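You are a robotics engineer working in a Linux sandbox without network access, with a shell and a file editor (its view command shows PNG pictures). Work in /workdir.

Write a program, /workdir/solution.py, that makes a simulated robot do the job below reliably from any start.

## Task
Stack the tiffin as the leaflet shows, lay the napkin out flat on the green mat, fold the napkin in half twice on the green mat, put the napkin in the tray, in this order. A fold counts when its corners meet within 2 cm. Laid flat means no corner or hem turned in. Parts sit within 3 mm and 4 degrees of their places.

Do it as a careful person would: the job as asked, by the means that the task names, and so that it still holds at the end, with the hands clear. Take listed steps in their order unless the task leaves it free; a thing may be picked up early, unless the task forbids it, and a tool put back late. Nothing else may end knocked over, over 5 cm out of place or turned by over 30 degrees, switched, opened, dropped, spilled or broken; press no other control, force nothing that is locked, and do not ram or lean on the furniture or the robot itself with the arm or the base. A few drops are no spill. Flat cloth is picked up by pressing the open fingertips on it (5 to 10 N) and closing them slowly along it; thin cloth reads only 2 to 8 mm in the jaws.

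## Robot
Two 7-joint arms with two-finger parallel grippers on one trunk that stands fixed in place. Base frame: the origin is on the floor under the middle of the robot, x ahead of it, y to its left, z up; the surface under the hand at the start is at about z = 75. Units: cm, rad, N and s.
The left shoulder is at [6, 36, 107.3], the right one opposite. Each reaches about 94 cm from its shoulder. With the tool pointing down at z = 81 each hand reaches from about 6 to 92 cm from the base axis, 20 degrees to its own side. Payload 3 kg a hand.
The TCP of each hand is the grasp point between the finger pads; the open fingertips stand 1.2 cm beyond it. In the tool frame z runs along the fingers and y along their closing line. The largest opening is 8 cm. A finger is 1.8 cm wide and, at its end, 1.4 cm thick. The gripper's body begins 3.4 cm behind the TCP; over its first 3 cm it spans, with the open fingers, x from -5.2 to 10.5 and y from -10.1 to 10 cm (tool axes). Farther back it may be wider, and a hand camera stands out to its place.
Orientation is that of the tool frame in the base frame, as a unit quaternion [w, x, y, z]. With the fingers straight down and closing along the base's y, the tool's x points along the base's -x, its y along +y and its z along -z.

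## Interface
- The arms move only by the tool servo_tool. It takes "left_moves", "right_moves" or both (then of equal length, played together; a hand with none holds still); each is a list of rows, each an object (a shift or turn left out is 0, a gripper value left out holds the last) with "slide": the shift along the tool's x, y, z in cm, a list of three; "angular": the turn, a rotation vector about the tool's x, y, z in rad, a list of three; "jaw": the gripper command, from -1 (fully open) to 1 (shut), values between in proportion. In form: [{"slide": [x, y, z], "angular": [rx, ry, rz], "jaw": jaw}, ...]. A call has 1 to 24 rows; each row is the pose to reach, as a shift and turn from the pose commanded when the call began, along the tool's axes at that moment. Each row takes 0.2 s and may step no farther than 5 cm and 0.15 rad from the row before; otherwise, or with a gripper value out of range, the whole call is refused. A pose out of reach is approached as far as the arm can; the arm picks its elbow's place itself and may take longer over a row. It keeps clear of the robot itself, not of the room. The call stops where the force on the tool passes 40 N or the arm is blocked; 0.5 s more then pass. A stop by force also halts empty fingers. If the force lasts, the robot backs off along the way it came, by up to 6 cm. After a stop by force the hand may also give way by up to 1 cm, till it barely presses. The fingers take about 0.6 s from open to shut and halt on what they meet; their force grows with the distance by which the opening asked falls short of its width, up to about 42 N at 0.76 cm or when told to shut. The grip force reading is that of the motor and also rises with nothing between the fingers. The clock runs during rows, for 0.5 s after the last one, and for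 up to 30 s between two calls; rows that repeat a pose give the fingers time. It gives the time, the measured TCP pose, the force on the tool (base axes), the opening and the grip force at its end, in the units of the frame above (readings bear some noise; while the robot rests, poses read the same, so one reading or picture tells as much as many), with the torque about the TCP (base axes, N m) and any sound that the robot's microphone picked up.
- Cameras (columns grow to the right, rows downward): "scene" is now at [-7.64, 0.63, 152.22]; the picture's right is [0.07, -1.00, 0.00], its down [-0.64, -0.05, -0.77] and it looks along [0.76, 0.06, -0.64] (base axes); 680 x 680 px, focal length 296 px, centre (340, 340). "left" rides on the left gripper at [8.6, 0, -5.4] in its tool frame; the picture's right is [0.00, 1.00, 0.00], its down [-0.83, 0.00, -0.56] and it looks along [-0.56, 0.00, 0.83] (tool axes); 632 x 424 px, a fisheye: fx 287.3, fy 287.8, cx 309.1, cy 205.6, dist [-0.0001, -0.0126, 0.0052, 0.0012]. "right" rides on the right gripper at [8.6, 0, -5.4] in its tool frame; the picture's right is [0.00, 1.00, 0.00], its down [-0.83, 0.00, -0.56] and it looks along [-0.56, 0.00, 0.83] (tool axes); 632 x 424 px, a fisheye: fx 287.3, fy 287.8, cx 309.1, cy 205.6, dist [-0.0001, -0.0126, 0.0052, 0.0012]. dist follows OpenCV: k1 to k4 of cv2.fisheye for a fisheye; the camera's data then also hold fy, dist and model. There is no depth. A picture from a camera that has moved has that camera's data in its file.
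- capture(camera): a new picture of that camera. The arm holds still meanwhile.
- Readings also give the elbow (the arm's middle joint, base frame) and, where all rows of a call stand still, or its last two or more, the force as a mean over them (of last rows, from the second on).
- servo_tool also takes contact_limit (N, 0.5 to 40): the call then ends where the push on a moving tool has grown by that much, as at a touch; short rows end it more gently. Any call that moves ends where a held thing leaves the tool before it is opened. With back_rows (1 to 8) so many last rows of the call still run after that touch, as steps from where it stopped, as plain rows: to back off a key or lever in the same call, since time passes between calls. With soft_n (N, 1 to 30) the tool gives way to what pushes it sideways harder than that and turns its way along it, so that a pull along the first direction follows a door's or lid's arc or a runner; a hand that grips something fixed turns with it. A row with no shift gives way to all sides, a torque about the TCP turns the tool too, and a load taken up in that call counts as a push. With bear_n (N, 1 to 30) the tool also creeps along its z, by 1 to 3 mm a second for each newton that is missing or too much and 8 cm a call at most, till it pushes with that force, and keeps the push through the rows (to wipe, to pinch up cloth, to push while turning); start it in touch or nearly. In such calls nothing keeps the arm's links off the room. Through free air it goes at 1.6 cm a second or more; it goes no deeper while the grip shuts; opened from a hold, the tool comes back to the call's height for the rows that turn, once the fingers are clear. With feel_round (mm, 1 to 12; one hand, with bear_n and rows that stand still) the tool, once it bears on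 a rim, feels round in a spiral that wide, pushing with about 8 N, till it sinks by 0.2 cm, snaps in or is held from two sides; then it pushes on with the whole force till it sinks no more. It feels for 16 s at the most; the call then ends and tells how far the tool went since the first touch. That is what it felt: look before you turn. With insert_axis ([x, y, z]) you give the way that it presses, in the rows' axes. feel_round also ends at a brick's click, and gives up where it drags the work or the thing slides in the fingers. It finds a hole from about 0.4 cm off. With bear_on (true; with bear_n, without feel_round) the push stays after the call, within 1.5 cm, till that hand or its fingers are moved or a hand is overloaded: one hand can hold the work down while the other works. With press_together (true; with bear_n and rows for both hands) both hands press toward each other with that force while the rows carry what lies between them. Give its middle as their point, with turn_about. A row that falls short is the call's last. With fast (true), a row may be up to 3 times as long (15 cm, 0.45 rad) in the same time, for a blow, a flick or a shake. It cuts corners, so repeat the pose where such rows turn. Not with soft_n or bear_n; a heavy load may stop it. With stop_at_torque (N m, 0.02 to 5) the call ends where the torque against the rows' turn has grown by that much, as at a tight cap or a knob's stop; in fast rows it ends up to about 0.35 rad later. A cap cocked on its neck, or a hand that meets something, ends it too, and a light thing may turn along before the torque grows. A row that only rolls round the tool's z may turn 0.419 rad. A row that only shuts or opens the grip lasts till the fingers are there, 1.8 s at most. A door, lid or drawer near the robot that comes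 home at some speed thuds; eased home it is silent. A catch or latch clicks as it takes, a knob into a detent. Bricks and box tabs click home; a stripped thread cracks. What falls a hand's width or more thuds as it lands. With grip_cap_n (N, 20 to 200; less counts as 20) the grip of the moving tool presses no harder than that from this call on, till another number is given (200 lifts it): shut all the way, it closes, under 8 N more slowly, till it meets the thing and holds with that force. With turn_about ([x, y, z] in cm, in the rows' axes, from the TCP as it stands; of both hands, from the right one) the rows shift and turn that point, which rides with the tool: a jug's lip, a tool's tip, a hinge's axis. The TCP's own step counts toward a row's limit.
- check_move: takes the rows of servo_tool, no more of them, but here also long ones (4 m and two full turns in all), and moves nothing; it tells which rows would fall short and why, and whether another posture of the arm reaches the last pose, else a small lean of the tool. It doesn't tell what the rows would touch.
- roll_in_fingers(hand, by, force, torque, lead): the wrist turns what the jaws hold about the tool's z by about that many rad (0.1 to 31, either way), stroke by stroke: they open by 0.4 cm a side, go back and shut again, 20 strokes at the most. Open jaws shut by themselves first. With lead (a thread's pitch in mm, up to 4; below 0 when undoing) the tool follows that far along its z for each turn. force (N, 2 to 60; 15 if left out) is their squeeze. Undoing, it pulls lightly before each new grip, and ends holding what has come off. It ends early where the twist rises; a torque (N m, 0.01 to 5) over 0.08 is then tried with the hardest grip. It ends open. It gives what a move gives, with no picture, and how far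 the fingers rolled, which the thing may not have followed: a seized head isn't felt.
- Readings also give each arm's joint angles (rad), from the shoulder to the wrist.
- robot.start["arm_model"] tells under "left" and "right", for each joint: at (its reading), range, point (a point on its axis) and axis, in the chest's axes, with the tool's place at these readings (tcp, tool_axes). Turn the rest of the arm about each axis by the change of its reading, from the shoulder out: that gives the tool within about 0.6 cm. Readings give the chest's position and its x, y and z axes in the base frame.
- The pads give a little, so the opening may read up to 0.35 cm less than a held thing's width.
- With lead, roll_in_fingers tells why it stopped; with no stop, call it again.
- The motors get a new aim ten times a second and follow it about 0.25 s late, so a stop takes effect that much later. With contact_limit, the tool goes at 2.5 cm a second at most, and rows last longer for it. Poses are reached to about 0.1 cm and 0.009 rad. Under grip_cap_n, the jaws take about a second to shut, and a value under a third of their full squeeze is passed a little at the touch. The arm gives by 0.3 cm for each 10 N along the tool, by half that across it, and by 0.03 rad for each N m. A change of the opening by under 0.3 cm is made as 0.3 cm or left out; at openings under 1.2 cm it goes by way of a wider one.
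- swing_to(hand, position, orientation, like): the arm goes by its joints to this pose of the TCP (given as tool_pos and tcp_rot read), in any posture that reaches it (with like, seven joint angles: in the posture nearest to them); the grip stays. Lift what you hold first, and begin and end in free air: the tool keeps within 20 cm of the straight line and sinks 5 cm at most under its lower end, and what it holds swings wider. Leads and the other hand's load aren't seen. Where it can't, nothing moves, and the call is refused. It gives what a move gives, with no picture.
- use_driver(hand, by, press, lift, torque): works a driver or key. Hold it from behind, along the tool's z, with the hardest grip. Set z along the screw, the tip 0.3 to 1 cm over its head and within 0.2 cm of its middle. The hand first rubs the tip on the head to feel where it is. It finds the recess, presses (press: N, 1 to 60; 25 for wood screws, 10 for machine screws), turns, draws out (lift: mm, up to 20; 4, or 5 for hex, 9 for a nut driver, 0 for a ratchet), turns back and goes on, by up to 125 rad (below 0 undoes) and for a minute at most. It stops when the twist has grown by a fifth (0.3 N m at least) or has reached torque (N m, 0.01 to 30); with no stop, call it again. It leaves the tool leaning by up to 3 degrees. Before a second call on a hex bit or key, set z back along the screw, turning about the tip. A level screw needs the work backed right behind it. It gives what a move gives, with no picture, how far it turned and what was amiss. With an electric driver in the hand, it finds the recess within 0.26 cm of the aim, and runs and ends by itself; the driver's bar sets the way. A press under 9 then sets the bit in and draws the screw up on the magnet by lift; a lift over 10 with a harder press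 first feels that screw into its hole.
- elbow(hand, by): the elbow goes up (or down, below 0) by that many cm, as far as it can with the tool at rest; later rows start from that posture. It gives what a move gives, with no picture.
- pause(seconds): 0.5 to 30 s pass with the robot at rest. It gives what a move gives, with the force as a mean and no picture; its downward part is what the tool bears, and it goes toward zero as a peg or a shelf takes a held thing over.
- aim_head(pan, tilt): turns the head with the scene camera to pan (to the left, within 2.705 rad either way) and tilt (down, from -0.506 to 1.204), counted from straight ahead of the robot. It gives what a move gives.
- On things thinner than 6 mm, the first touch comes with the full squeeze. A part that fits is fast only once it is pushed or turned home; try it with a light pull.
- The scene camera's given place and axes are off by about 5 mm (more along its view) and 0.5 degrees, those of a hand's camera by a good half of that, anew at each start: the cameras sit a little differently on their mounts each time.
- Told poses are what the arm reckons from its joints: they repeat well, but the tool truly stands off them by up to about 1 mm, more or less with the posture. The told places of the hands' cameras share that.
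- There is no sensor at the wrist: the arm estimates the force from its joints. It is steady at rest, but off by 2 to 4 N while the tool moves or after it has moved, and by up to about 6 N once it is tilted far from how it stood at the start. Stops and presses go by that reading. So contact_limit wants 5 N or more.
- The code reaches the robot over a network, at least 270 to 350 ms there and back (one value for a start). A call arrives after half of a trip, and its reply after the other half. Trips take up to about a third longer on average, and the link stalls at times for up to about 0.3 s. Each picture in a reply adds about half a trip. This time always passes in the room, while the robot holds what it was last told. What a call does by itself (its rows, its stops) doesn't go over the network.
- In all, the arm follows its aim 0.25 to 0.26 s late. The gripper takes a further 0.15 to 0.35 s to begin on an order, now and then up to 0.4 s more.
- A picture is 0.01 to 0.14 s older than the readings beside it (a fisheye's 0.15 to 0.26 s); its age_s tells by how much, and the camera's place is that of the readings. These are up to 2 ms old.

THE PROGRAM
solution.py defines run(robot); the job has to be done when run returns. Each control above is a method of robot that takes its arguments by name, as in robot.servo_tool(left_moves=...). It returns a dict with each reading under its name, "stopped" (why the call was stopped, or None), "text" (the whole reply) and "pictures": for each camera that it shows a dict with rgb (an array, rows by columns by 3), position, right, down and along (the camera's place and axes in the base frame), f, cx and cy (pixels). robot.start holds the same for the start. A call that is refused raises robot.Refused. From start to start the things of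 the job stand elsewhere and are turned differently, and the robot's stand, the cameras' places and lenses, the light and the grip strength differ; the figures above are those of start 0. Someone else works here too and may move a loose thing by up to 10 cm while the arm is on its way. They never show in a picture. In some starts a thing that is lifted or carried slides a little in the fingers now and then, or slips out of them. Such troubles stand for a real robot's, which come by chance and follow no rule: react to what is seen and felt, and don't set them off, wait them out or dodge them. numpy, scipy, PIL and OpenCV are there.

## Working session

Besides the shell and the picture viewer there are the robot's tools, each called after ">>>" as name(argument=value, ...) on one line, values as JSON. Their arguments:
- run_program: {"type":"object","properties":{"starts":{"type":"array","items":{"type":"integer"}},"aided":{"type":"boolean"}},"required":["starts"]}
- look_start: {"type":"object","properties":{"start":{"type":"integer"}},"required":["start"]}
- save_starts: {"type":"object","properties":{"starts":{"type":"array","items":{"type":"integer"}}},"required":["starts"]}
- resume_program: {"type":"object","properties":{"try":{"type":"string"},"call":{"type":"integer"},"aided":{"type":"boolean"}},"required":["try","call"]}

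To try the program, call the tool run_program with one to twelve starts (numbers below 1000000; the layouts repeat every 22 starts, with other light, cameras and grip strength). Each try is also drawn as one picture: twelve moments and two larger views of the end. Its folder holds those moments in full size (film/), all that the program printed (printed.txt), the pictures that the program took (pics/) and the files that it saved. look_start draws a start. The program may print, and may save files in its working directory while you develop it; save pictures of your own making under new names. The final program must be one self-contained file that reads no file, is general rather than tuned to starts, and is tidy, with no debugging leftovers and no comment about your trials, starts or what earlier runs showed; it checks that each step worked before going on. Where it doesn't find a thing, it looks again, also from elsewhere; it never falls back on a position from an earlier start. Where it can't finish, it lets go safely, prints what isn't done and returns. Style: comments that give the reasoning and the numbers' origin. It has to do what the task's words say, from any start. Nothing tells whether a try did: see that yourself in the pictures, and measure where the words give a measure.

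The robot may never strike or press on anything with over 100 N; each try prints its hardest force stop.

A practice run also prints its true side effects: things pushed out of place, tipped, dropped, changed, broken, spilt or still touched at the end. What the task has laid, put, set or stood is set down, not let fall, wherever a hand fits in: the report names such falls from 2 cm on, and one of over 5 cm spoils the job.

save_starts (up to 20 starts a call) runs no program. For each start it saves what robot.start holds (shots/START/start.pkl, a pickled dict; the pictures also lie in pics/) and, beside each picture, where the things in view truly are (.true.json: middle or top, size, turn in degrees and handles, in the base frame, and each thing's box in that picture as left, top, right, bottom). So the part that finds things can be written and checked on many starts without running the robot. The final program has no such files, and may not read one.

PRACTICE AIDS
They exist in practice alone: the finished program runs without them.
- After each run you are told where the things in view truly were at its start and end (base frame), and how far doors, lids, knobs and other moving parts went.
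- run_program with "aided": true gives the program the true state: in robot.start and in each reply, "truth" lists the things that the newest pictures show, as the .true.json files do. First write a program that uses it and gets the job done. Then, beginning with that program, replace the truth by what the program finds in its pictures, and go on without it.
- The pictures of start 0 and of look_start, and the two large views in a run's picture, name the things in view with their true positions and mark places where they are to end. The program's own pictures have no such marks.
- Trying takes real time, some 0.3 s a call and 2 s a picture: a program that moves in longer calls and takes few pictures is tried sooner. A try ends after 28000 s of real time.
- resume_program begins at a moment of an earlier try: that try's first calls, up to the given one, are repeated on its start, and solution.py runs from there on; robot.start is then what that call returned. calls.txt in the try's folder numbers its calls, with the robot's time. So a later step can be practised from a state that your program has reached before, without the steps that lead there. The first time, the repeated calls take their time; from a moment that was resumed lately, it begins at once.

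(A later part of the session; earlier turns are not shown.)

```bash
cd /workdir; cat src/e_tiffin.py
```

```text
# ---------------------------------------------------------------- the tiffin

# The order is the leaflet's. Sizes were measured in pictures and by touch; heights count from the table.
PARTS = ('rice tin', 'dal tin', 'stew tin', 'lid')
NEST = 3.9          # a tin is 4.6 high and sinks 0.7 into the one below
FLOOR = 0.3         # the carrier's base plate
BASE = circle(4.52, 0.4)
FRAME = joined(line((6.1, -2.5, 7.5), (6.1, 2.5, 7.5)),     # the bail hangs towards x, the posts stand along y
               *(line((x, y, 2.0), (x, y, 12.0)) for x in (-0.8, 0.8) for y in (-5.0, 5.0)))

# The wire of a part's rim, that rim's height, the radius and height of the grip, the opening for it,
# and the least swing in the fingers that a picture shows for sure (the fingers hide half of the lid).
Kind = collections.namedtuple('Kind', 'rim height radius grip opening swing')
# A tin is pinched by its wall, with the fingertips just short of the food; the lid by its knob (2.3 wide).
TIN = Kind(joined(circle(4.55, 0.0), circle(4.67, 0.0)), height=4.58, radius=4.64, grip=4.2, opening=2.0, swing=0.07)
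LID = Kind(circle(4.76, 0.0, 64), height=0.8, radius=0.0, grip=3.0, opening=5.0, swing=0.14)


def kind_of(name):
    return LID if name == 'lid' else TIN


def food_in(pictures, xy):
    """Green and blue as shares of red are about 0.45 and 0.2 in stew, 0.75 and 0.2 in dal, 0.95 and 0.9 in rice."""
    red, green, blue = colour_at(pictures, xy, 2.0, TABLE + 3.5)
    return 'rice tin' if blue > 0.6 * red else 'dal tin' if green > 0.6 * red else 'stew tin'


def has_knob(pictures, xy):
    """The black knob is about half as bright as the lid round it."""
    return colour_at(pictures, xy, 0.5, TABLE + 3.4).sum() < 0.7 * colour_at(pictures, xy, 3.0, TABLE + 1.4).sum()


def find_parts(pictures, centre, half):
    """{name: xy} of the tins and the lid. True rims fit by 0.4 and more, chance ones by 0.3 at most."""
    found = {}
    for fit, xy in best_places(pictures, TIN.rim, centre, half, 6, TABLE + TIN.height):
        if fit > 0.33:
            found.setdefault(food_in(pictures, xy), xy)
    for fit, xy in best_places(pictures, LID.rim, centre, half, 6, TABLE + LID.height):
        if fit > 0.3 and has_knob(pictures, xy):
            found.setdefault('lid', xy)
    return found


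def top_ring(count):
    """The topmost circle of the carrier with so many parts in it."""
    kind = kind_of(PARTS[count - 1])
    return kind.rim + [0, 0, FLOOR + NEST * (count - 1) + kind.height] if count else BASE


def find_stack(pictures, count, centre, half):
    """(fit, axis, the way that the bail hangs): the ring gives likely places, posts and bail decide."""
    ring = top_ring(count)
    return max((fit_turning(pictures, joined(ring, FRAME), xy) for _, xy in best_places(pictures, ring, centre, half, 6)),
               key=lambda found: found[0])


class Tiffin:
    """Stacks the tins and the lid in the carrier, with the hand on whose side it stands."""

    def __init__(self, cell):
        self.cell, self.arms = cell, cell.arms
        self.hand = self.axis = self.bail = None
        self.places = {}
        self.count = 0

    def stack(self):
        if not any(self.look_round(hand) for hand in HANDS):
            raise GiveUp('the carrier is not to be seen')
        failures = 0
        while self.count < len(PARTS):
            name = PARTS[self.count]
            if name in self.places and self.put_on(name):
                continue
            failures += 1
            if failures > 12 or not self.look_round(self.hand):
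                raise GiveUp(f'the {name} could not be stacked')
        if not (self.press_home() or self.press_home()):
            raise GiveUp('the lid does not go down')

    def look_round(self, hand):
        """Finds the carrier and the loose parts anew, if need be from three more sides. True if the carrier is seen."""
        side, seen = SIDE[hand], False
        centre = self.cell.mat[:2] + (0, 32 * side)
        for turns in ((1.2, 0.0, -1.2), (-0.6, 1.6, 0.6)):
            pictures = [self.cell.look(hand, centre + shift, 32, side * turn)
                        for turn, shift in zip(turns, ((0, 4 * side), (-9, -2 * side), (6, -6 * side)))]
            places = find_parts(pictures, centre, (32, 28))
            # A part that is nowhere on the table may have got into the carrier without being seen there.
            counts = [self.count] + [self.count + 1] * (self.hand is not None and PARTS[self.count] not in places)
            (fit, axis, bail), count = max(((find_stack(pictures, count, centre, (26, 22)), count) for count in counts),
                                           key=lambda found: found[0][0])
            if fit > 0.27:      # the carrier fits by 0.35 and more, other things by 0.22 at most
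                self.hand, self.axis, self.bail, self.count, seen = hand, axis, bail, count, True
                self.places = {name: xy for name, xy in places.items() if name in PARTS[count:] and dist(xy, axis) > 5}
                self.note_obstacles()
                if len(self.places) == len(PARTS) - count:
                    break
        return seen

    def note_obstacles(self):
        posts = box_points((-0.8, 0.8), (-5.6, 5.6), (1, 14), (2, 2, 10))
        bail = box_points((1, 6.4), (-5.6, 5.6), (7, 11.5), (4, 7, 2))
        tins = [circle(4.8, FLOOR + NEST * k + 0.7)[0] for k in range(self.count + 1)]
        obstacles = self.cell.obstacles
        obstacles['tiffin'] = turned(np.concatenate([posts, bail] + tins), self.bail) + lifted(self.axis, TABLE)
        for name in PARTS:
            obstacles.pop(name, None)
        for name, xy in self.places.items():
            obstacles[name] = np.r_[circle(4.8, kind_of(name).height)[0], [[0, 0, 3.5]]] + lifted(xy, TABLE)

    def plan(self, name):
        """The hand's pose for taking the part and its yaw for setting it in, or None.

        A tin goes in held on the side away from the bail, where the gripper's body passes between the posts.
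        The lid can lie so far off that the fingers have to lean.
        """
        kind, hand, xy = kind_of(name), self.hand, self.places[name]
        easy = azimuth(hand, self.axis) - 0.7 * SIDE[hand]      # the middle of the wrist's range
        leans = (0.0,) if kind is TIN else (0.0, 0.2, 0.4, 0.6, -0.2, -0.4, -0.6)
        best, best_merit = None, -math.inf
        for yaw, side, lean in itertools.product(np.arange(-4.5, 4.5, 0.13), (1, -1), leans):
            take = pose(xy + across(heading(yaw)) * side * kind.radius, TABLE + kind.grip, yaw, heading(yaw) * lean)
            yaw_in = nearest_turn(self.bail + side * PI / 2, easy) if kind is TIN else nearest_turn(self.bail, yaw, PI)
            if not reaches(hand, take) or not reaches(hand, pose(self.axis, TABLE + 8, yaw_in)):
                continue
            gap = self.cell.clearance(take, kind.opening, ignore=(name,))
            merit = min(gap, 3.0) - 3 * abs(lean) - 0.2 * abs(yaw - yaw_in) - 0.2 * abs(yaw - easy)
            if gap > 0.4 and merit > best_merit:
                best, best_merit = (take, yaw_in), merit
        return best

    def take(self, name):
        """Looks at the part from just above, follows it if it has moved, and grips it. Gives the plan, or None."""
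        arms, hand, kind = self.arms, self.hand, kind_of(name)
        for _ in range(3):
            plan = self.plan(name)
            if plan is None:
                return None
            take, yaw_in = plan
            self.cell.travel(hand, shifted(take, z=take[2] + 5), opening=kind.opening)
            picture = self.cell.picture(hand)
            fit, xy = best_places([picture], kind.rim, self.places[name], 2.0, z=TABLE + kind.height)[0]
            if fit < 0.27:
                return None
            shift, self.places[name] = xy - self.places[name], xy
            if np.linalg.norm(shift) < 0.8:
                take = shifted(take, shift)
                if arms.go(hand, shifted(take, z=take[2] + 3), take, step=1.0, contact_limit=6):
                    arms.jaws([hand], 0, 0)
                    if arms.holds(hand):
                        return take, yaw_in
                    arms.jaws([hand], kind.opening)
                return None
        return None

    def put_on(self, name):
        """Takes the part to the carrier and sets it in. True if it is then seen in its place."""
        arms, hand, kind = self.arms, self.hand, kind_of(name)
        plan = self.take(name)
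        if plan is None:
            return False
        take, yaw_in = plan
        rim = turned(lifted(self.places.pop(name), TABLE + kind.height) - take[:3], yaw_in - take[3])
        put = pose(self.axis - rim[:2], TABLE + FLOOR + NEST * self.count + kind.grip, yaw_in,
                   turned(lifted(take[4:], 0.0), yaw_in - take[3]))
        if not (self.cell.travel(hand, shifted(put, z=OVER), step=2.5) and self.set_in(put, kind, rim)):
            if arms.holds(hand):
                self.cell.travel(hand, shifted(take, z=take[2] + 3), step=2.5)
                arms.touch([hand], take[2] - 1.0)
            self.let_go(kind)
            return False
        self.let_go(kind)
        fit, xy = best_places([self.cell.picture(hand)], top_ring(self.count + 1), self.axis, 1.5)[0]
        if fit < 0.27 or dist(xy, self.axis) > 0.8:
            return False
        # Only a shift beyond a part's play in its seat (1.5 mm) means that the carrier has moved.
        self.axis = self.axis + unit(xy - self.axis) * max(dist(xy, self.axis) - 0.15, 0.0)
        self.count += 1
        self.note_obstacles()
        return True

    def press_home(self):
        """A light push on the knob seats a lid that has wedged askew. True if it is then down."""
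        arms, hand = self.arms, self.hand
        knob = pose(self.axis, TABLE + FLOOR + 3 * NEST + 3.5 + TIP, arms.at[hand][3])
        self.cell.travel(hand, shifted(knob, z=knob[2] + 1.8), opening=0)
        arms.touch([hand], knob[2] - 0.8)
        ring = [shifted(knob, heading(turn) * 0.15, arms.at[hand][2]) for turn in np.arange(8) * PI / 2]
        arms.play({hand: [(p, None) for p in ring + [arms.at[hand]] * 2]}, bear_n=8)
        high = arms.at[hand][2] - knob[2]
        arms.rise([hand], OVER)
        return abs(high) < 0.5

    def let_go(self, kind):
        self.arms.jaws([self.hand], kind.opening - 0.5, None)
        self.arms.rise([self.hand], OVER, step=2.5)

    def set_in(self, put, kind, rim):
        """Lowers the held part to its seat, unless it has swung in the fingers or the carrier has gone."""
        arms, hand = self.arms, self.hand
        picture = self.cell.picture(hand)
        fit, slide, swing = fit_in_hand(picture, kind.rim + rim)
        if not arms.holds(hand) or fit > 0.2 and abs(swing) > kind.swing:
            return False
        if fit > 0.2 and np.linalg.norm(slide) > 0.35:      # less than that is within the fit's own error
            put = shifted(put, -slide[:2], put[2] - slide[2])
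        picture.hide(arms.at[hand][:3] + rim + np.r_[circle(4.8, 0.0)[0], circle(4.8, -kind.height)[0]])
        if best_places([picture], top_ring(self.count), self.axis, 0.3)[0][0] < 0.15:
            return False
        z = TABLE + 14.5 + kind.grip
        for shift in (0.0, 0.3, -0.3):
            aim = shifted(put, heading(self.bail) * shift)
            arms.go(hand, shifted(aim, z=max(z, arms.at[hand][2])), shifted(aim, z=z))
            self.lower(aim, kind)
            high = arms.at[hand][2] - put[2]
            # On its seat it stops within 0.3 of the height reckoned, on the rim below it 0.7 higher.
            if not arms.holds(hand) or not 0.45 < high < 1.3:
                return arms.holds(hand) and -0.7 < high <= 0.45
            z = put[2] + 2.0
            arms.rise([hand], z)
        return False

    def lower(self, put, kind):
        """Lowers the held part till it bears.

        The posts leave a tin 1 mm a side, and one that comes 3 mm off their middle wedges in their flared
        ends (12.5 to 14 high). A wiggle lets it slide in; a smaller one does the same at the seat.
        """
        along, sideways = heading(self.bail), across(heading(self.bail))
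        rows, z = [], self.arms.at[self.hand][2]
        while z > put[2] - 0.8:
            foot, phase = z - kind.grip - TABLE, len(rows) * PI / 2
            flare = np.interp(foot, (10.8, 12.0, 13.6, 14.4), (0.0, 0.33, 0.33, 0.0)) * (kind is TIN)
            nest = np.interp(z - put[2], (0.0, 0.4, 1.0, 1.3), (0.0, 0.15, 0.15, 0.0))
            rows.append((shifted(put, sideways * flare * math.sin(phase) + along * nest * math.cos(phase), z), None))
            z -= 0.15 if flare or z < put[2] + 1.8 else 0.5
        self.arms.play({self.hand: rows}, contact_limit=6)
```

```bash
cd /workdir; for s in 178 180 182 184 185 186 188 190 192 197 199 217; do echo "=== $s"; grep -E '^(> (open_up|turn_over|lay_again|fold_|put_in)|PASS|LENIENT|REJECT|END|CRASH|GIVEUP|TIFFIN|Not done|All done)' runs/076_start$s/log.txt | sed -e 's/> open_up t/O/' -e 's/> turn_over t/T/' -e 's/> lay_again t/L/' -e 's/> fold_across t/F1:/' -e 's/> fold_along t/F2:/' -e 's/> put_in_tray t/TR:/' | cut -c1-70 | tr '\n' ' '; echo; done
```

```text
=== 178
O220 O360 O499 T651 T893 PASS 0 [0.92] t1110 F1:1110 PASS 1 [-0.19  0.28  0.22  0.44  0.  ] t1180 F2:1221 PASS 2 [0.45 0.59 0.26 0.24 0.  ] t1326 TR:1326 LENIENT 3 [0.34 1.16 0.95 1.31 1.24 0.33] t1397 Not done, or not within measure: laying the folded napkin in the tray. END 1401.5 
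=== 180
O231 O370 O402 O501 O551 O650 O748 O845 O946 O1100 T1199 PASS 0 [0.65] t1304 F1:1304 PASS 1 [0.01 0.37 0.49 0.34 0.  ] t1373 F2:1413 PASS 2 [0.65 0.53 0.22 0.95 0.  ] t1520 TR:1520 Not done, or not within measure: laying the napkin flat; the first fol END 1567.8 
=== 182
O211 T311 PASS 0 [0.75] t445 F1:445 REJECT 1 [-0.27  0.87  1.14  0.46  0.  ] t516 L524 T580 T682 PASS 0 [0.64] t802 F1:802 PASS 1 [-0.25  0.54  0.26  0.3   0.  ] t874 F2:911 REJECT 2 [2.66 5.94 2.12 2.34 2.85] t1022 O1032 O1139 T1242 LENIENT 0 [1.32] t1394 F1:1394 Not done, or not within measure: laying the napkin flat; the first fol END 1440.3 
=== 184
TIFFIN FAILED Traceback (most recent call last): O670 T840 PASS 0 [0.99] t995 F1:995 PASS 1 [-0.09  0.9   0.4   0.77  0.  ] t1056 F2:1096 REJECT 2 [7.97 4.08 0.72 1.72 2.52] t1202 O1211 T1351 LENIENT 0 [2.25] t1545 F1:1545 PASS 1 [0.15 0.37 0.53 0.45 0.  ] t1608 F2:1647 REJECT 2 [3.17 6.   2.49 2.51 3.29] t1761 Not done, or not within measure: laying the napkin flat; the first fol END 1776.0 
=== 185
O213 T356 T439 PASS 0 [0.69] t549 F1:549 PASS 1 [-0.17  0.52  0.34  0.45  0.  ] t621 F2:659 PASS 2 [0.84 0.72 0.45 0.6  0.  ] t778 TR:778 REJECT 3 [-0.56  1.1   0.75  0.35  0.43  0.01] t861 L869 O869 O919 T1070 PASS 0 [0.74] t1174 F1:1174 LENIENT 1 [0.47 1.08 0.88 0.27 0.  ] t1246 F2:1284 PASS 2 [0.98 0.98 0.72 0.39 0.01] t1411 TR:1411 LENIENT 3 [0.88 0.45 0.36 1.83 1.53 0.42] t1480 Not done, or not within measure: the first fold; laying the folded nap END 1484.4 
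=== 186
O258 O400 O540 O695 T829 T992 LENIENT 0 [1.05] t1160 F1:1160 PASS 1 [0.65 0.44 0.66 0.42 0.  ] t1227 F2:1268 PASS 2 [0.73 0.4  0.61 0.49 0.  ] t1401 TR:1401 PASS 3 [-0.52  0.94  0.67  0.41  0.35  0.16] t1473 Not done, or not within measure: laying the napkin flat. END 1477.3 
=== 188
O258 T354 T507 T587 T722 PASS 0 [0.51] t825 F1:825 PASS 1 [0.3  0.65 0.59 0.57 0.  ] t896 F2:932 PASS 2 [0.4  0.35 0.22 0.31 0.  ] t1049 TR:1049 PASS 3 [-0.08  0.49  0.39  0.26  0.28  0.  ] t1121 L1128 O1128 O1277 Not done, or not within measure: laying the napkin flat; the first fol END 1419.9 
=== 190
O310 T480 PASS 0 [0.83] t597 F1:597 PASS 1 [0.07 0.96 0.85 0.49 0.  ] t661 F2:703 REJECT 2 [1.38 0.75 0.5  1.09 0.  ] t807 TR:807 REJECT 3 [0.53 0.89 1.19 1.02 0.74 0.59] t872 L879 O879 O937 O988 O1085 T1227 PASS 0 [0.95] t1417 F1:1417 PASS 1 [0.09 0.44 0.29 0.27 0.  ] t1487 F2:1529 PASS 2 [0.47 0.49 0.2  0.86 0.05] t1653 TR:1653 LENIENT 3 [0.41 1.   0.63 0.4  0.35 0.  ] t1719 Not done, or not within measure: laying the folded napkin in the tray. END 1723.7 
=== 192
O282 T386 PASS 0 [0.93] t508 F1:508 T548 PASS 0 [0.89] t651 F1:651 PASS 1 [-0.08  0.4   0.31  0.43  0.  ] t731 F2:768 PASS 2 [0.59 0.41 0.54 0.39 0.  ] t866 TR:866 REJECT 3 [0.38 0.86 1.05 0.83 0.75 0.1 ] t942 L950 O950 O1050 O1178 O1269 Not done, or not within measure: laying the napkin flat; the first fol END 1420.0 
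=== 197
O243 O383 O488 T628 T812 PASS 0 [0.7] t939 F1:939 PASS 1 [-0.16  0.35  0.42  0.29  0.  ] t1009 F2:1052 PASS 2 [0.57 0.42 0.48 0.43 0.  ] t1164 TR:1164 PASS 3 [0.77 0.58 0.98 0.23 0.3  0.  ] t1234 All done. END 1238.4 
=== 199
TIFFIN FAILED Traceback (most recent call last): O402 O502 O646 O784 O838 T981 T1270 PASS 0 [0.83] t1428 F1:1428 LENIENT 0 [1.21] t1467 F1:1467 PASS 1 [0.08 0.65 0.45 0.66 0.  ] t1538 F2:1576 PASS 2 [0.62 0.94 0.46 0.41 0.01] t1699 TR:1699 REJECT 3 [0.98 3.42 1.1  0.96 1.33 0.28] t1772 Not done, or not within measure: laying the napkin flat; the first fol END 1781.1 
=== 217
O249 O354 T499 T647 T810 T974 T1110 LENIENT 0 [1.84] t1301 F1:1301 PASS 1 [-0.07  0.39  0.26  0.13  0.  ] t1379 F2:1417 PASS 2 [0.29 0.14 0.33 0.17 0.01] t1515 TR:1515 LENIENT 3 [ 1.27  1.65  0.58 -0.11  0.75  0.4 ] t1602 Not done, or not within measure: laying the napkin flat; laying the fo END 1606.7 
```

```bash
cd /workdir; cat src/g_cloth.py
```

```text
# ---------------------------------------------------------------- handling cloth

AHEAD, LEFT = np.array([1.0, 0.0]), np.array([0.0, 1.0])
CLOTH = MAT + 0.15      # the height of fingertips that press on the napkin
SIDE_BY_SIDE = 19.5     # the least span of the hands: one's camera (10.5), the other's body (5.2) and a gap
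SKIM = 0.028            # with this pitch one pad bears, and the other stands 1 to 2.5 mm higher


def by_pad(stance, spot, z, way, opening=0.0, pitch=0.0):
    """The pose that puts the tip of one pad at (spot, z) and the other pad `opening` farther along `way`.

    The stance gives the yaw and a lean across the closing line; a pitch leans the fingers along `way`.
    """
    p = pose(spot, z + 0.9 * np.linalg.norm(stance[4:]), stance[3], stance[4:] + way * pitch)
    _, y, fingers = tool_axes(p).T
    p[:3] += y * np.sign(y[:2] @ way) * opening / 2 - fingers * 1.2
    return p


def leaning(hand, yaw, poses, most=0.55):
    """The stance at this yaw that leans the least, yet reaches all of `poses(stance)` or comes nearest to it.

    It leans across the closing line, so that both pads stay on the surface. Towards the camera it can
    lean by 0.28 only before that meets the table.
    """
    stance = pose((0, 0), 0, yaw)
    side = np.sign(heading(yaw) @ heading(azimuth(hand, poses(stance)[-1])))
    for lean in np.arange(0.0, min(most, 0.28 if side > 0 else most) + 0.01, 0.04):
        stance = pose((0, 0), 0, yaw, heading(yaw) * side * lean)
        if all(stretch(hand, p) < 70.0 for p in poses(stance)):
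            break
    return stance


def within_reach(hand, xy, z, yaw):
    """A pose in free air, leaning away from the shoulder as far as the arm needs it."""
    for lean in np.arange(0.0, 0.8, 0.05):
        p = pose(xy, z, yaw, heading(azimuth(hand, xy)) * lean)
        if stretch(hand, p) < 69.5:
            break
    return p


def aloft(hand, xy, z, yaw):
    """A pose for holding the napkin up. Near the robot the fingers lean back; else the upper arm would, and turn over."""
    for lean in np.arange(0.0, 0.56, 0.05):
        p = pose(xy, z, yaw, AHEAD * -lean)
        if stretch(hand, p) > 46.0:
            break
    return p if lean else within_reach(hand, xy, z, yaw)


def paired(hand, spot, z, way, opening=0.0, pitch=0.0):
    """A pose for working with both hands side by side, closing along `way`.

    Both cameras point to the right, away from the tiffin; near the robot the left wrist doesn't get quite round.
    """
    yaw = nearest_turn(bearing(way) + PI / 2, PI / 2, PI)
    if hand == 'left':
        yaw = min(yaw, azimuth(hand, spot) + 2.0)

    def poses(stance):
        return [by_pad(stance, spot, z, way, opening, pitch)]

    return poses(leaning(hand, yaw, poses))[0]


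class Fingers:
    """Takes, lays and smooths cloth."""

    def __init__(self, cell):
        self.cell, self.arms = cell, cell.arms

    def stance(self, hands, way, poses, opening, suits=lambda hand, stance: True):
        """(hand, stance) that does best at closing along `way` in all of `poses(stance)`, or None."""
        best, best_merit = None, -math.inf
        busy = min(hands, key=lambda hand: abs(self.arms.at[hand][1]))
        for hand, half_turns in itertools.product(hands, range(-2, 3)):
            yaw = nearest_turn(bearing(way) + PI / 2, 0, PI) + half_turns * PI
            leans = [pose((0, 0), 0, yaw, heading(yaw) * lean) for lean in (-0.3, -0.15, 0.15, 0.28)]
            # Near its shoulder the forearm hangs almost straight down; a lean would make the wrist flip.
            for stance in [leaning(hand, yaw, poses)] + leans * (stretch(hand, poses(leans[1])[0]) > 45):
                if all(reaches(hand, p) for p in poses(stance)) and suits(hand, stance):
                    gap = min(self.cell.clearance(p, opening) for p in poses(stance))
                    merit = min(gap, 1.2) - 4 * np.linalg.norm(stance[4:]) - 0.1 * abs(yaw - self.arms.at[hand][3]) \
                        - 0.9 * (hand != busy)
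                    if gap > 0.3 and merit > best_merit:
                        best, best_merit = (hand, stance), merit
        return best

    def approach(self, over, opening, aside=(0.0, 0.0)):
        """Takes the hands to {hand: pose}, a little over the cloth: straight there if they are near, else from above.

        A single hand may come down so far aside, and cover the rest of its way low over the table.
        """
        arms, hand = self.arms, next(iter(over))
        if all(dist(arms.at[hand][:2], p[:2]) < 15 and abs(arms.at[hand][3] - p[3]) < 0.1 and arms.at[hand][2] < 85
               for hand, p in over.items()) and (len(over) > 1 or self.cell.out_of_the_way(OTHER[hand])):
            return arms.move({hand: [shifted(arms.at[hand], z=p[2]), p] for hand, p in over.items()}, opening=opening)
        if len(over) > 1:
            for hand in filter(self.cell.twisted, over):
                self.cell.park(hand)
            return self.cell.fly(over, opening=opening)
        return self.cell.travel(hand, shifted(over[hand], aside), opening=opening) \
            and (not np.any(aside) or arms.go(hand, over[hand], step=3.0))

    def press(self, poses, opening, force, aside=(0.0, 0.0), slant=np.zeros(2)):
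        """Sets the fingertips down in {hand: pose} and bears on them. False if they don't get there.

        Over the last 1.5 of their way down they move sideways by `slant`, which rolls a fold that way.
        """
        arms, hands, low = self.arms, list(poses), 0.5 if slant.any() else 1.2
        if not self.approach({hand: shifted(p, -slant, p[2] + 5.0) for hand, p in poses.items()}, opening, aside):
            return False
        if arms.move({hand: [shifted(p, -slant, p[2] + 2.0), shifted(p, z=p[2] + low)] for hand, p in poses.items()},
                     step=1.0, contact_limit=8):
            arms.touch(hands, min(p[2] for p in poses.values()) - 0.8)
        return all(arms.at[hand][2] < p[2] + 3.0 for hand, p in poses.items()) \
            and arms.jaws(hands, None, None, None, bear_n=force)

    def gather(self, poses, opening, drifts, aside=(0.0, 0.0)):
        """Presses the open fingers on the cloth and shuts them slowly. True if every hand then holds some.

        A hand follows its drift by half of what it closes: so the pad on that side stays where it is.
        The jaws go in steps of 0.3, and from 1.3 in one, as they cannot make finer ones.
        """
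        arms = self.arms

        def closed(hand, start, width):
            return shifted(arms.at[hand], drifts[hand] * (start - width) / 2 * (start > 1.3))

        if not self.press(poses, opening, 7, aside):
            return False
        for _ in range(4):
            width = max(arms.width(hand) for hand in poses)
            widths = [*np.arange(width - 0.3, 1.3, -0.3)[:21], 0, 0, 0]
            if not arms.play({hand: [(closed(hand, width, w), w) for w in widths] for hand in poses}, bear_n=7):
                arms.jaws(poses, None, None, None, None, bear_n=7)      # a stop takes the push off
            elif max(arms.width(hand) for hand in poses) < 0.6:
                break
        return all(arms.holds(hand) and arms.width(hand) < 2.0 for hand in poses)

    def hang_up(self, left, height, most=30.0):
        """Lifts what both hands hold, takes the left hand to that place and the right one beside it, and draws
        the cloth taut, which undoes the creases between them. Gives their span."""
        arms = self.arms
        arms.move({hand: [within_reach(hand, arms.at[hand][:2], MAT + 8.0, arms.at[hand][3]),
                          aloft(hand, arms.at[hand][:2], MAT + height, arms.at[hand][3])] for hand in HANDS}, step=3.0)
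        start, line = dict(arms.at), arms.at['left'][:2] - arms.at['right'][:2]
        span, ways = max(np.linalg.norm(line), SIDE_BY_SIDE), {hand: [] for hand in HANDS}
        for share in (0.33, 0.67, 1.0):
            spot = start['left'][:2] + (left - start['left'][:2]) * share
            line_now = heading(bearing(line) + (PI / 2 - bearing(line)) * share) * span
            for hand, xy in zip(HANDS, (spot, spot - line_now)):
                yaw = start[hand][3] + (paired(hand, xy, MAT + height, AHEAD)[3] - start[hand][3]) * share
                ways[hand].append(aloft(hand, xy, MAT + height, yaw))
        arms.move(ways, step=3.0)
        # A hem is taut at about 23. A diagonal goes on giving, and past 30 the napkin narrows to a rope.
        slack = arms.go('right', shifted(arms.at['right'], LEFT * min(span - most, 0.0)), step=0.35, contact_limit=5)
        return max(dist(arms.at['left'][:2], arms.at['right'][:2]) - 0.7 * (not slack), SIDE_BY_SIDE)

    def let_go(self, hand):
        self.arms.jaws([hand], 2.5, 4.5, 4.5)
        self.arms.rise([hand], TABLE + 12, step=2.5)

    def lay(self, poses_at, hang, run_up):
        """Lays what hangs `hang` below the fingertips, so that it trails out flat behind them.

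        `poses_at(back, height, pitch)` gives {hand: pose} that far short of the end and over the surface.
        """
        arms = self.arms
        start = poses_at(hang + run_up, hang + 3.0, 0.0)
        arms.move({hand: [shifted(arms.at[hand], z=p[2]), p, p, p, p] for hand, p in start.items()}, step=2.5)
        path = [poses_at(*point) for point in ((hang + run_up - 1.0, hang + 1.0, 0.0), (0.57 * hang, 0.48 * hang, 0.6),
                                               (3.0, 2.8, 0.9), (0.0, 1.3, 1.0))]
        return all(arms.holds(hand) for hand in start) \
            and arms.move({hand: [poses[hand] for poses in path] for hand in start}, step=1.5) \
            and all(arms.holds(hand) for hand in start)

    def sweep(self, poses_at, run, opening=4.5):
        """Lets go of what has been laid and tips the pleat that was held forward, with the trailing pad.

        `poses_at(ahead, height, opening)` gives {hand: pose} with that pad so far on and over the surface.
        """
        arms = self.arms
        path = [(poses_at(0.0, 1.5, w), w) for w in (1.5, (1.5 + opening) / 2, opening, opening, opening)]
        path += [(poses_at(ahead, 1.3, opening), None) for ahead in np.linspace(0, run, math.ceil(run / 0.8) + 1)[1:]]
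        hands = list(path[0][0])
        arms.play({hand: [(poses[hand], w) for poses, w in path] for hand in hands})
        arms.touch(hands, min(arms.at[hand][2] for hand in hands) - 1.5)
        arms.jaws(hands, None, None, None, bear_n=6)
        lift = [poses_at(run - 0.3, 2.5, opening), poses_at(run - 2.0, 6.5, opening)]
        arms.move({hand: [poses[hand] for poses in lift] for hand in hands}, step=2.0)

    def open_on(self, poses_at, first, last):
        """Sets the fingertips down and opens them from one width to another; `poses_at(opening)` gives {hand: pose}."""
        arms, start = self.arms, poses_at(first)
        if not self.press(start, first, 6):
            return False
        # The jaws follow their orders two rows later than the arm, so the arm gets its own that much later.
        widths = [*np.arange(max(first + 0.5, 1.3), last, 0.5), last, last, last]
        path = [poses_at(late) for late in [first, first] + widths]
        arms.play({hand: [(arms.at[hand] + poses[hand] - p, w) for poses, w in zip(path, widths)]
                   for hand, p in start.items()}, bear_n=6)
        arms.rise(start, max(p[2] for p in start.values()) + 4.3, step=1.5)
        return True

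    def stroke(self, pin, way, first, last, pitch=0.0, z=CLOTH):
        """Pins the cloth with one pad and strokes it along `way` with the other, from one opening to another.

        Level, the stroking pad draws a pleat out. With a slight pitch it skims over flat cloth,
        so that it can't drag that along, and turns over only what lies folded back or stands up.
        """
        plan = self.stance(HANDS, way, lambda stance: [by_pad(stance, pin, z, way, w, pitch) for w in (first, last)], last)
        return bool(plan) and self.open_on(lambda w: {plan[0]: by_pad(plan[1], pin, z, way, w, pitch)}, first, last)

    def dab(self, spot, way, opening, z, slant):
        """Presses a fold down with both pads. They come in at a slant, so that it rolls outwards and not back."""
        def poses(stance):
            return [by_pad(stance, spot - way * opening / 2, z, way, opening)]

        plan = self.stance(HANDS, way, poses, opening)
        if plan:
            self.press({plan[0]: poses(plan[1])[0]}, opening, 8, slant=slant)
            self.arms.rise([plan[0]], z + 5.8, step=1.5)

    def drag(self, spot, shift, z=CLOTH):
        """Bears on the cloth with the shut fingers and slides it along. False if no hand can."""
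        for way in (AHEAD, LEFT, unit(AHEAD + LEFT), unit(AHEAD - LEFT)):
            def poses(stance):
                return [by_pad(stance, xy, z, way) for xy in (spot, spot + shift)]

            plan = self.stance(HANDS, way, poses, 0.0)
            if plan and self.press({plan[0]: poses(plan[1])[0]}, 0.0, 5):
                self.arms.go(plan[0], shifted(self.arms.at[plan[0]], shift), step=0.6, bear_n=5)
                self.arms.rise([plan[0]], z + 5.5, step=1.5, opening=1.5)
                return True
        return False

    def put_down(self, hands=HANDS):
        """Lowers whatever the hands hold to the mat, lets go and takes them out of the way."""
        arms = self.arms
        for hand in sorted(hands, key=arms.holds):
            if arms.holds(hand) and arms.at[hand][2] > TABLE + 8 and not arms.holds(OTHER[hand]) or \
                    arms.holds(hand) and hand == 'left' and arms.at[hand][1] > self.cell.mat[1] + 12:
                low = pose(self.cell.mat[:2] - (12, 0), MAT + 3.0, azimuth(hand, self.cell.mat[:2]))
                arms.go(hand, within_reach(hand, arms.at[hand][:2], TABLE + 40, arms.at[hand][3]),
                        within_reach(hand, low[:2] + (12, 0), TABLE + 40, low[3]), low, step=3.0)
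            if arms.holds(hand) or arms.at[hand][2] < TABLE + 8:
                self.let_go(hand)
            self.cell.park(hand)
```

```bash
cd /workdir; f() { awk -v a="$2" -v b="$3" '/^> /{t=$NF; sub("t","",t); on=(t+0>=a && t+0<=b && $2!="put_on" && $2!="look_round")} on' runs/076_start$1/log.txt | grep -v tpic | sed -e 's/ sides.*max/ max/' -e 's/  */ /g' | cut -c1-190; }; echo 182; f 182 900 1025; echo 184; f 184 1090 1205; f 184 1640 1800; echo 180; f 180 1410 1600
```

```text
182
> fold_along t911
 . gather True (0.87 5.38)
 @ preiron
 pic44 l t976 78.9,19.9,0.1 71.3,0.4,0.2 75.7,-2.8,0.4 75.8,-2.5,0.1 open 0.37 top 2.6 max 22.9
 @ ironed
 pic45 l t995 78.9,19.9,0.1 71.6,0.2,0.3 75.6,-2.7,0.3 75.8,-2.5,0.1 open 0.37 top 2.7 max 22.8
hidden [76.17 -3.09 75.87 -2.45] shift -0.53
 pic46 r t1022 79.2,19.4,0.1 71.8,0.3,0.3 75.9,-2.4,0.4 75.8,-2.5,0.1 open 0.36 top 2.2 max 22.2
quarter [66.86 15.92 60.73 -2.44 75.71 -2.41 76.05 18.36] [19.36 14.98 20.77 9.51] [1.28 2.55 0.26 1.6 ] 2.34 S 0.57 side 1.0 [-3.22 2.4 ]
spread 4.79
REJECT 2 [2.66 5.94 2.12 2.34 2.85] t1022
 pic47 l t1032 79.2,19.4,0.1 71.8,0.3,0.3 75.9,-2.4,0.4 75.8,-2.5,0.1 open 0.36 top 2.2 max 22.2
184
> fold_along t1096
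 . gather True (1.13 7.81)
 @ preiron
 pic81 l t1159 75.6,-12.4,0.2 75.5,-12.0,0.1 76.3,5.0,0.2 75.7,-10.0,0.7 open 0.32 top 2.5 max 17.4
 @ ironed
 pic82 r t1183 75.7,-12.5,0.2 75.5,-12.0,0.1 76.3,4.9,0.2 75.8,-9.9,0.7 open 0.32 top 2.6 max 17.4
hidden [ 75.86 -13.14 75.56 -11.52] shift -1.35
 pic83 r t1202 75.6,-12.5,0.2 75.5,-12.0,0.1 75.8,5.0,0.3 75.6,-9.8,0.7 open 0.32 top 2.3 max 17.5
quarter [ 63.51 2.14 62.21 -11.65 75.53 -12.39 76.38 5.94] [13.85 13.34 18.35 13.43] [0.73 0.16 0.51 0.87] 1.72 S 0.62 side 1.0 [ 5.03 12.8 ]
spread 14.34
REJECT 2 [7.97 4.08 0.72 1.72 2.52] t1202
 pic84 r t1211 75.6,-12.5,0.2 75.5,-12.0,0.1 75.8,5.0,0.3 75.6,-9.8,0.7 open 0.32 top 2.3 max 17.5
> fold_along t1647
 . gather True (7.76 1.02)
 @ preiron
 pic94 l t1724 75.8,14.9,0.1 74.6,12.7,0.5 78.1,-5.9,0.1 75.5,14.5,0.3 open 0.35 top 2.7 max 20.9
 @ ironed
 pic95 l t1742 75.8,15.0,0.1 74.7,12.7,0.5 78.3,-5.9,0.2 75.5,14.5,0.3 open 0.36 top 2.7 max 21.0
hidden [76.32 14.98 76.02 13.88] shift 0.91
 pic96 l t1761 75.8,15.0,0.1 74.6,12.7,0.5 78.3,-5.9,0.3 75.5,14.5,0.3 open 0.36 top 2.7 max 21.0
quarter [59.32 13.54 67.76 -3.21 76.21 -5.63 75.78 15.22] [18.76 8.79 20.85 16.54] [2.98 0.5 0.62 0.78] 2.51 S 0.51 side -1.0 [5.05 1.73]
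spread 5.71
REJECT 2 [3.17 6. 2.49 2.51 3.29] t1761
 pic97 r t1770 75.8,15.0,0.1 74.6,12.7,0.5 78.3,-5.9,0.3 75.5,14.5,0.3 open 0.36 top 2.7 max 21.0
Giving up: the napkin does not come to lie flat.
Not done, or not within measure: laying the napkin flat; the first fold; the second fold; laying the folded napkin in the tray.
END 1776.0
180
> fold_along t1413
 . gather True (1.14 7.79)
 @ preiron
 pic70 l t1476 75.5,-13.4,0.6 74.4,-11.0,0.0 75.3,-12.8,2.0 75.1,-13.3,0.6 open 0.26 top 2.0 max 2.8
 @ ironed
 pic71 r t1501 75.5,-13.3,0.8 74.4,-11.0,0.0 75.5,-12.8,1.8 75.0,-13.4,0.7 open 0.26 top 1.8 max 2.8
hidden [ 75.97 -13.21 75.67 -12.18] shift -0.86
 pic72 r t1520 75.5,-13.3,0.8 74.4,-11.0,0.0 75.5,-12.7,1.8 75.0,-13.4,0.7 open 0.26 top 1.8 max 2.7
quarter [ 63.53 0.74 63.04 -12.14 75.34 -13.31 76.06 0.03] [12.89 12.36 13.36 12.55] [0.24 0.27 0.23 0.14] 0.95 S 1.0 side 1.0 [0.29 0.64]
spread 1.18
PASS 2 [0.65 0.53 0.22 0.95 0. ] t1520
> put_in_tray t1520
 pic73 r t1523 75.5,-13.3,0.8 74.4,-11.0,0.0 75.5,-12.7,1.8 75.0,-13.4,0.7 open 0.26 top 1.8 max 2.7
 !! 1535.8 ['stopped in row 2 (right hand): the force on the tool passed its limit at 40 N (the readings are from after the stop); the commanded pose is now the measured one'] (56.1 66.08 10
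 !! 1540.0 ['stopped in row 6 (right hand): the force on the tool passed its limit at 40 N (the readings are from after the stop); the commanded pose is now the measured one'] (56.09 66.08 1
 !! 1543.8 ['stopped in row 5 (right hand): the force on the tool passed its limit at 40 N (the readings are from after the stop); the commanded pose is now the measured one'] (56.09 66.08 1
 !! 1547.3 ['stopped in row 4 (right hand): the force on the tool passed its limit at 40 N (the readings are from after the stop); the commanded pose is now the measured one'] (56.08 66.08 1
 . gather False (7.81 2.94)
 @ taken
 pic74 r t1549 75.4,-13.4,0.7 74.4,-11.0,0.0 75.4,-12.5,1.8 74.9,-13.3,0.6 open 0.24 top 2.6 max 2.7
 tow turn None tray ([ 54.63 -30.04] -0.1)
 < put_in_tray False
 !! 1551.4 ['stopped in row 2 (right hand): the force on the tool passed its limit at 40 N (the readings are from after the stop); the commanded pose is now the measured one'] (56.08 66.08 1
 pic75 r t1563 75.4,-13.4,0.8 74.4,-11.0,0.0 75.3,-12.4,1.8 74.8,-13.2,0.6 open 0.25 top 1.8 max 2.7
Giving up: the napkin does not come to lie flat.
Not done, or not within measure: laying the napkin flat; the first fold; the second fold; laying the folded napkin in the tray.
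END 1567.8
```

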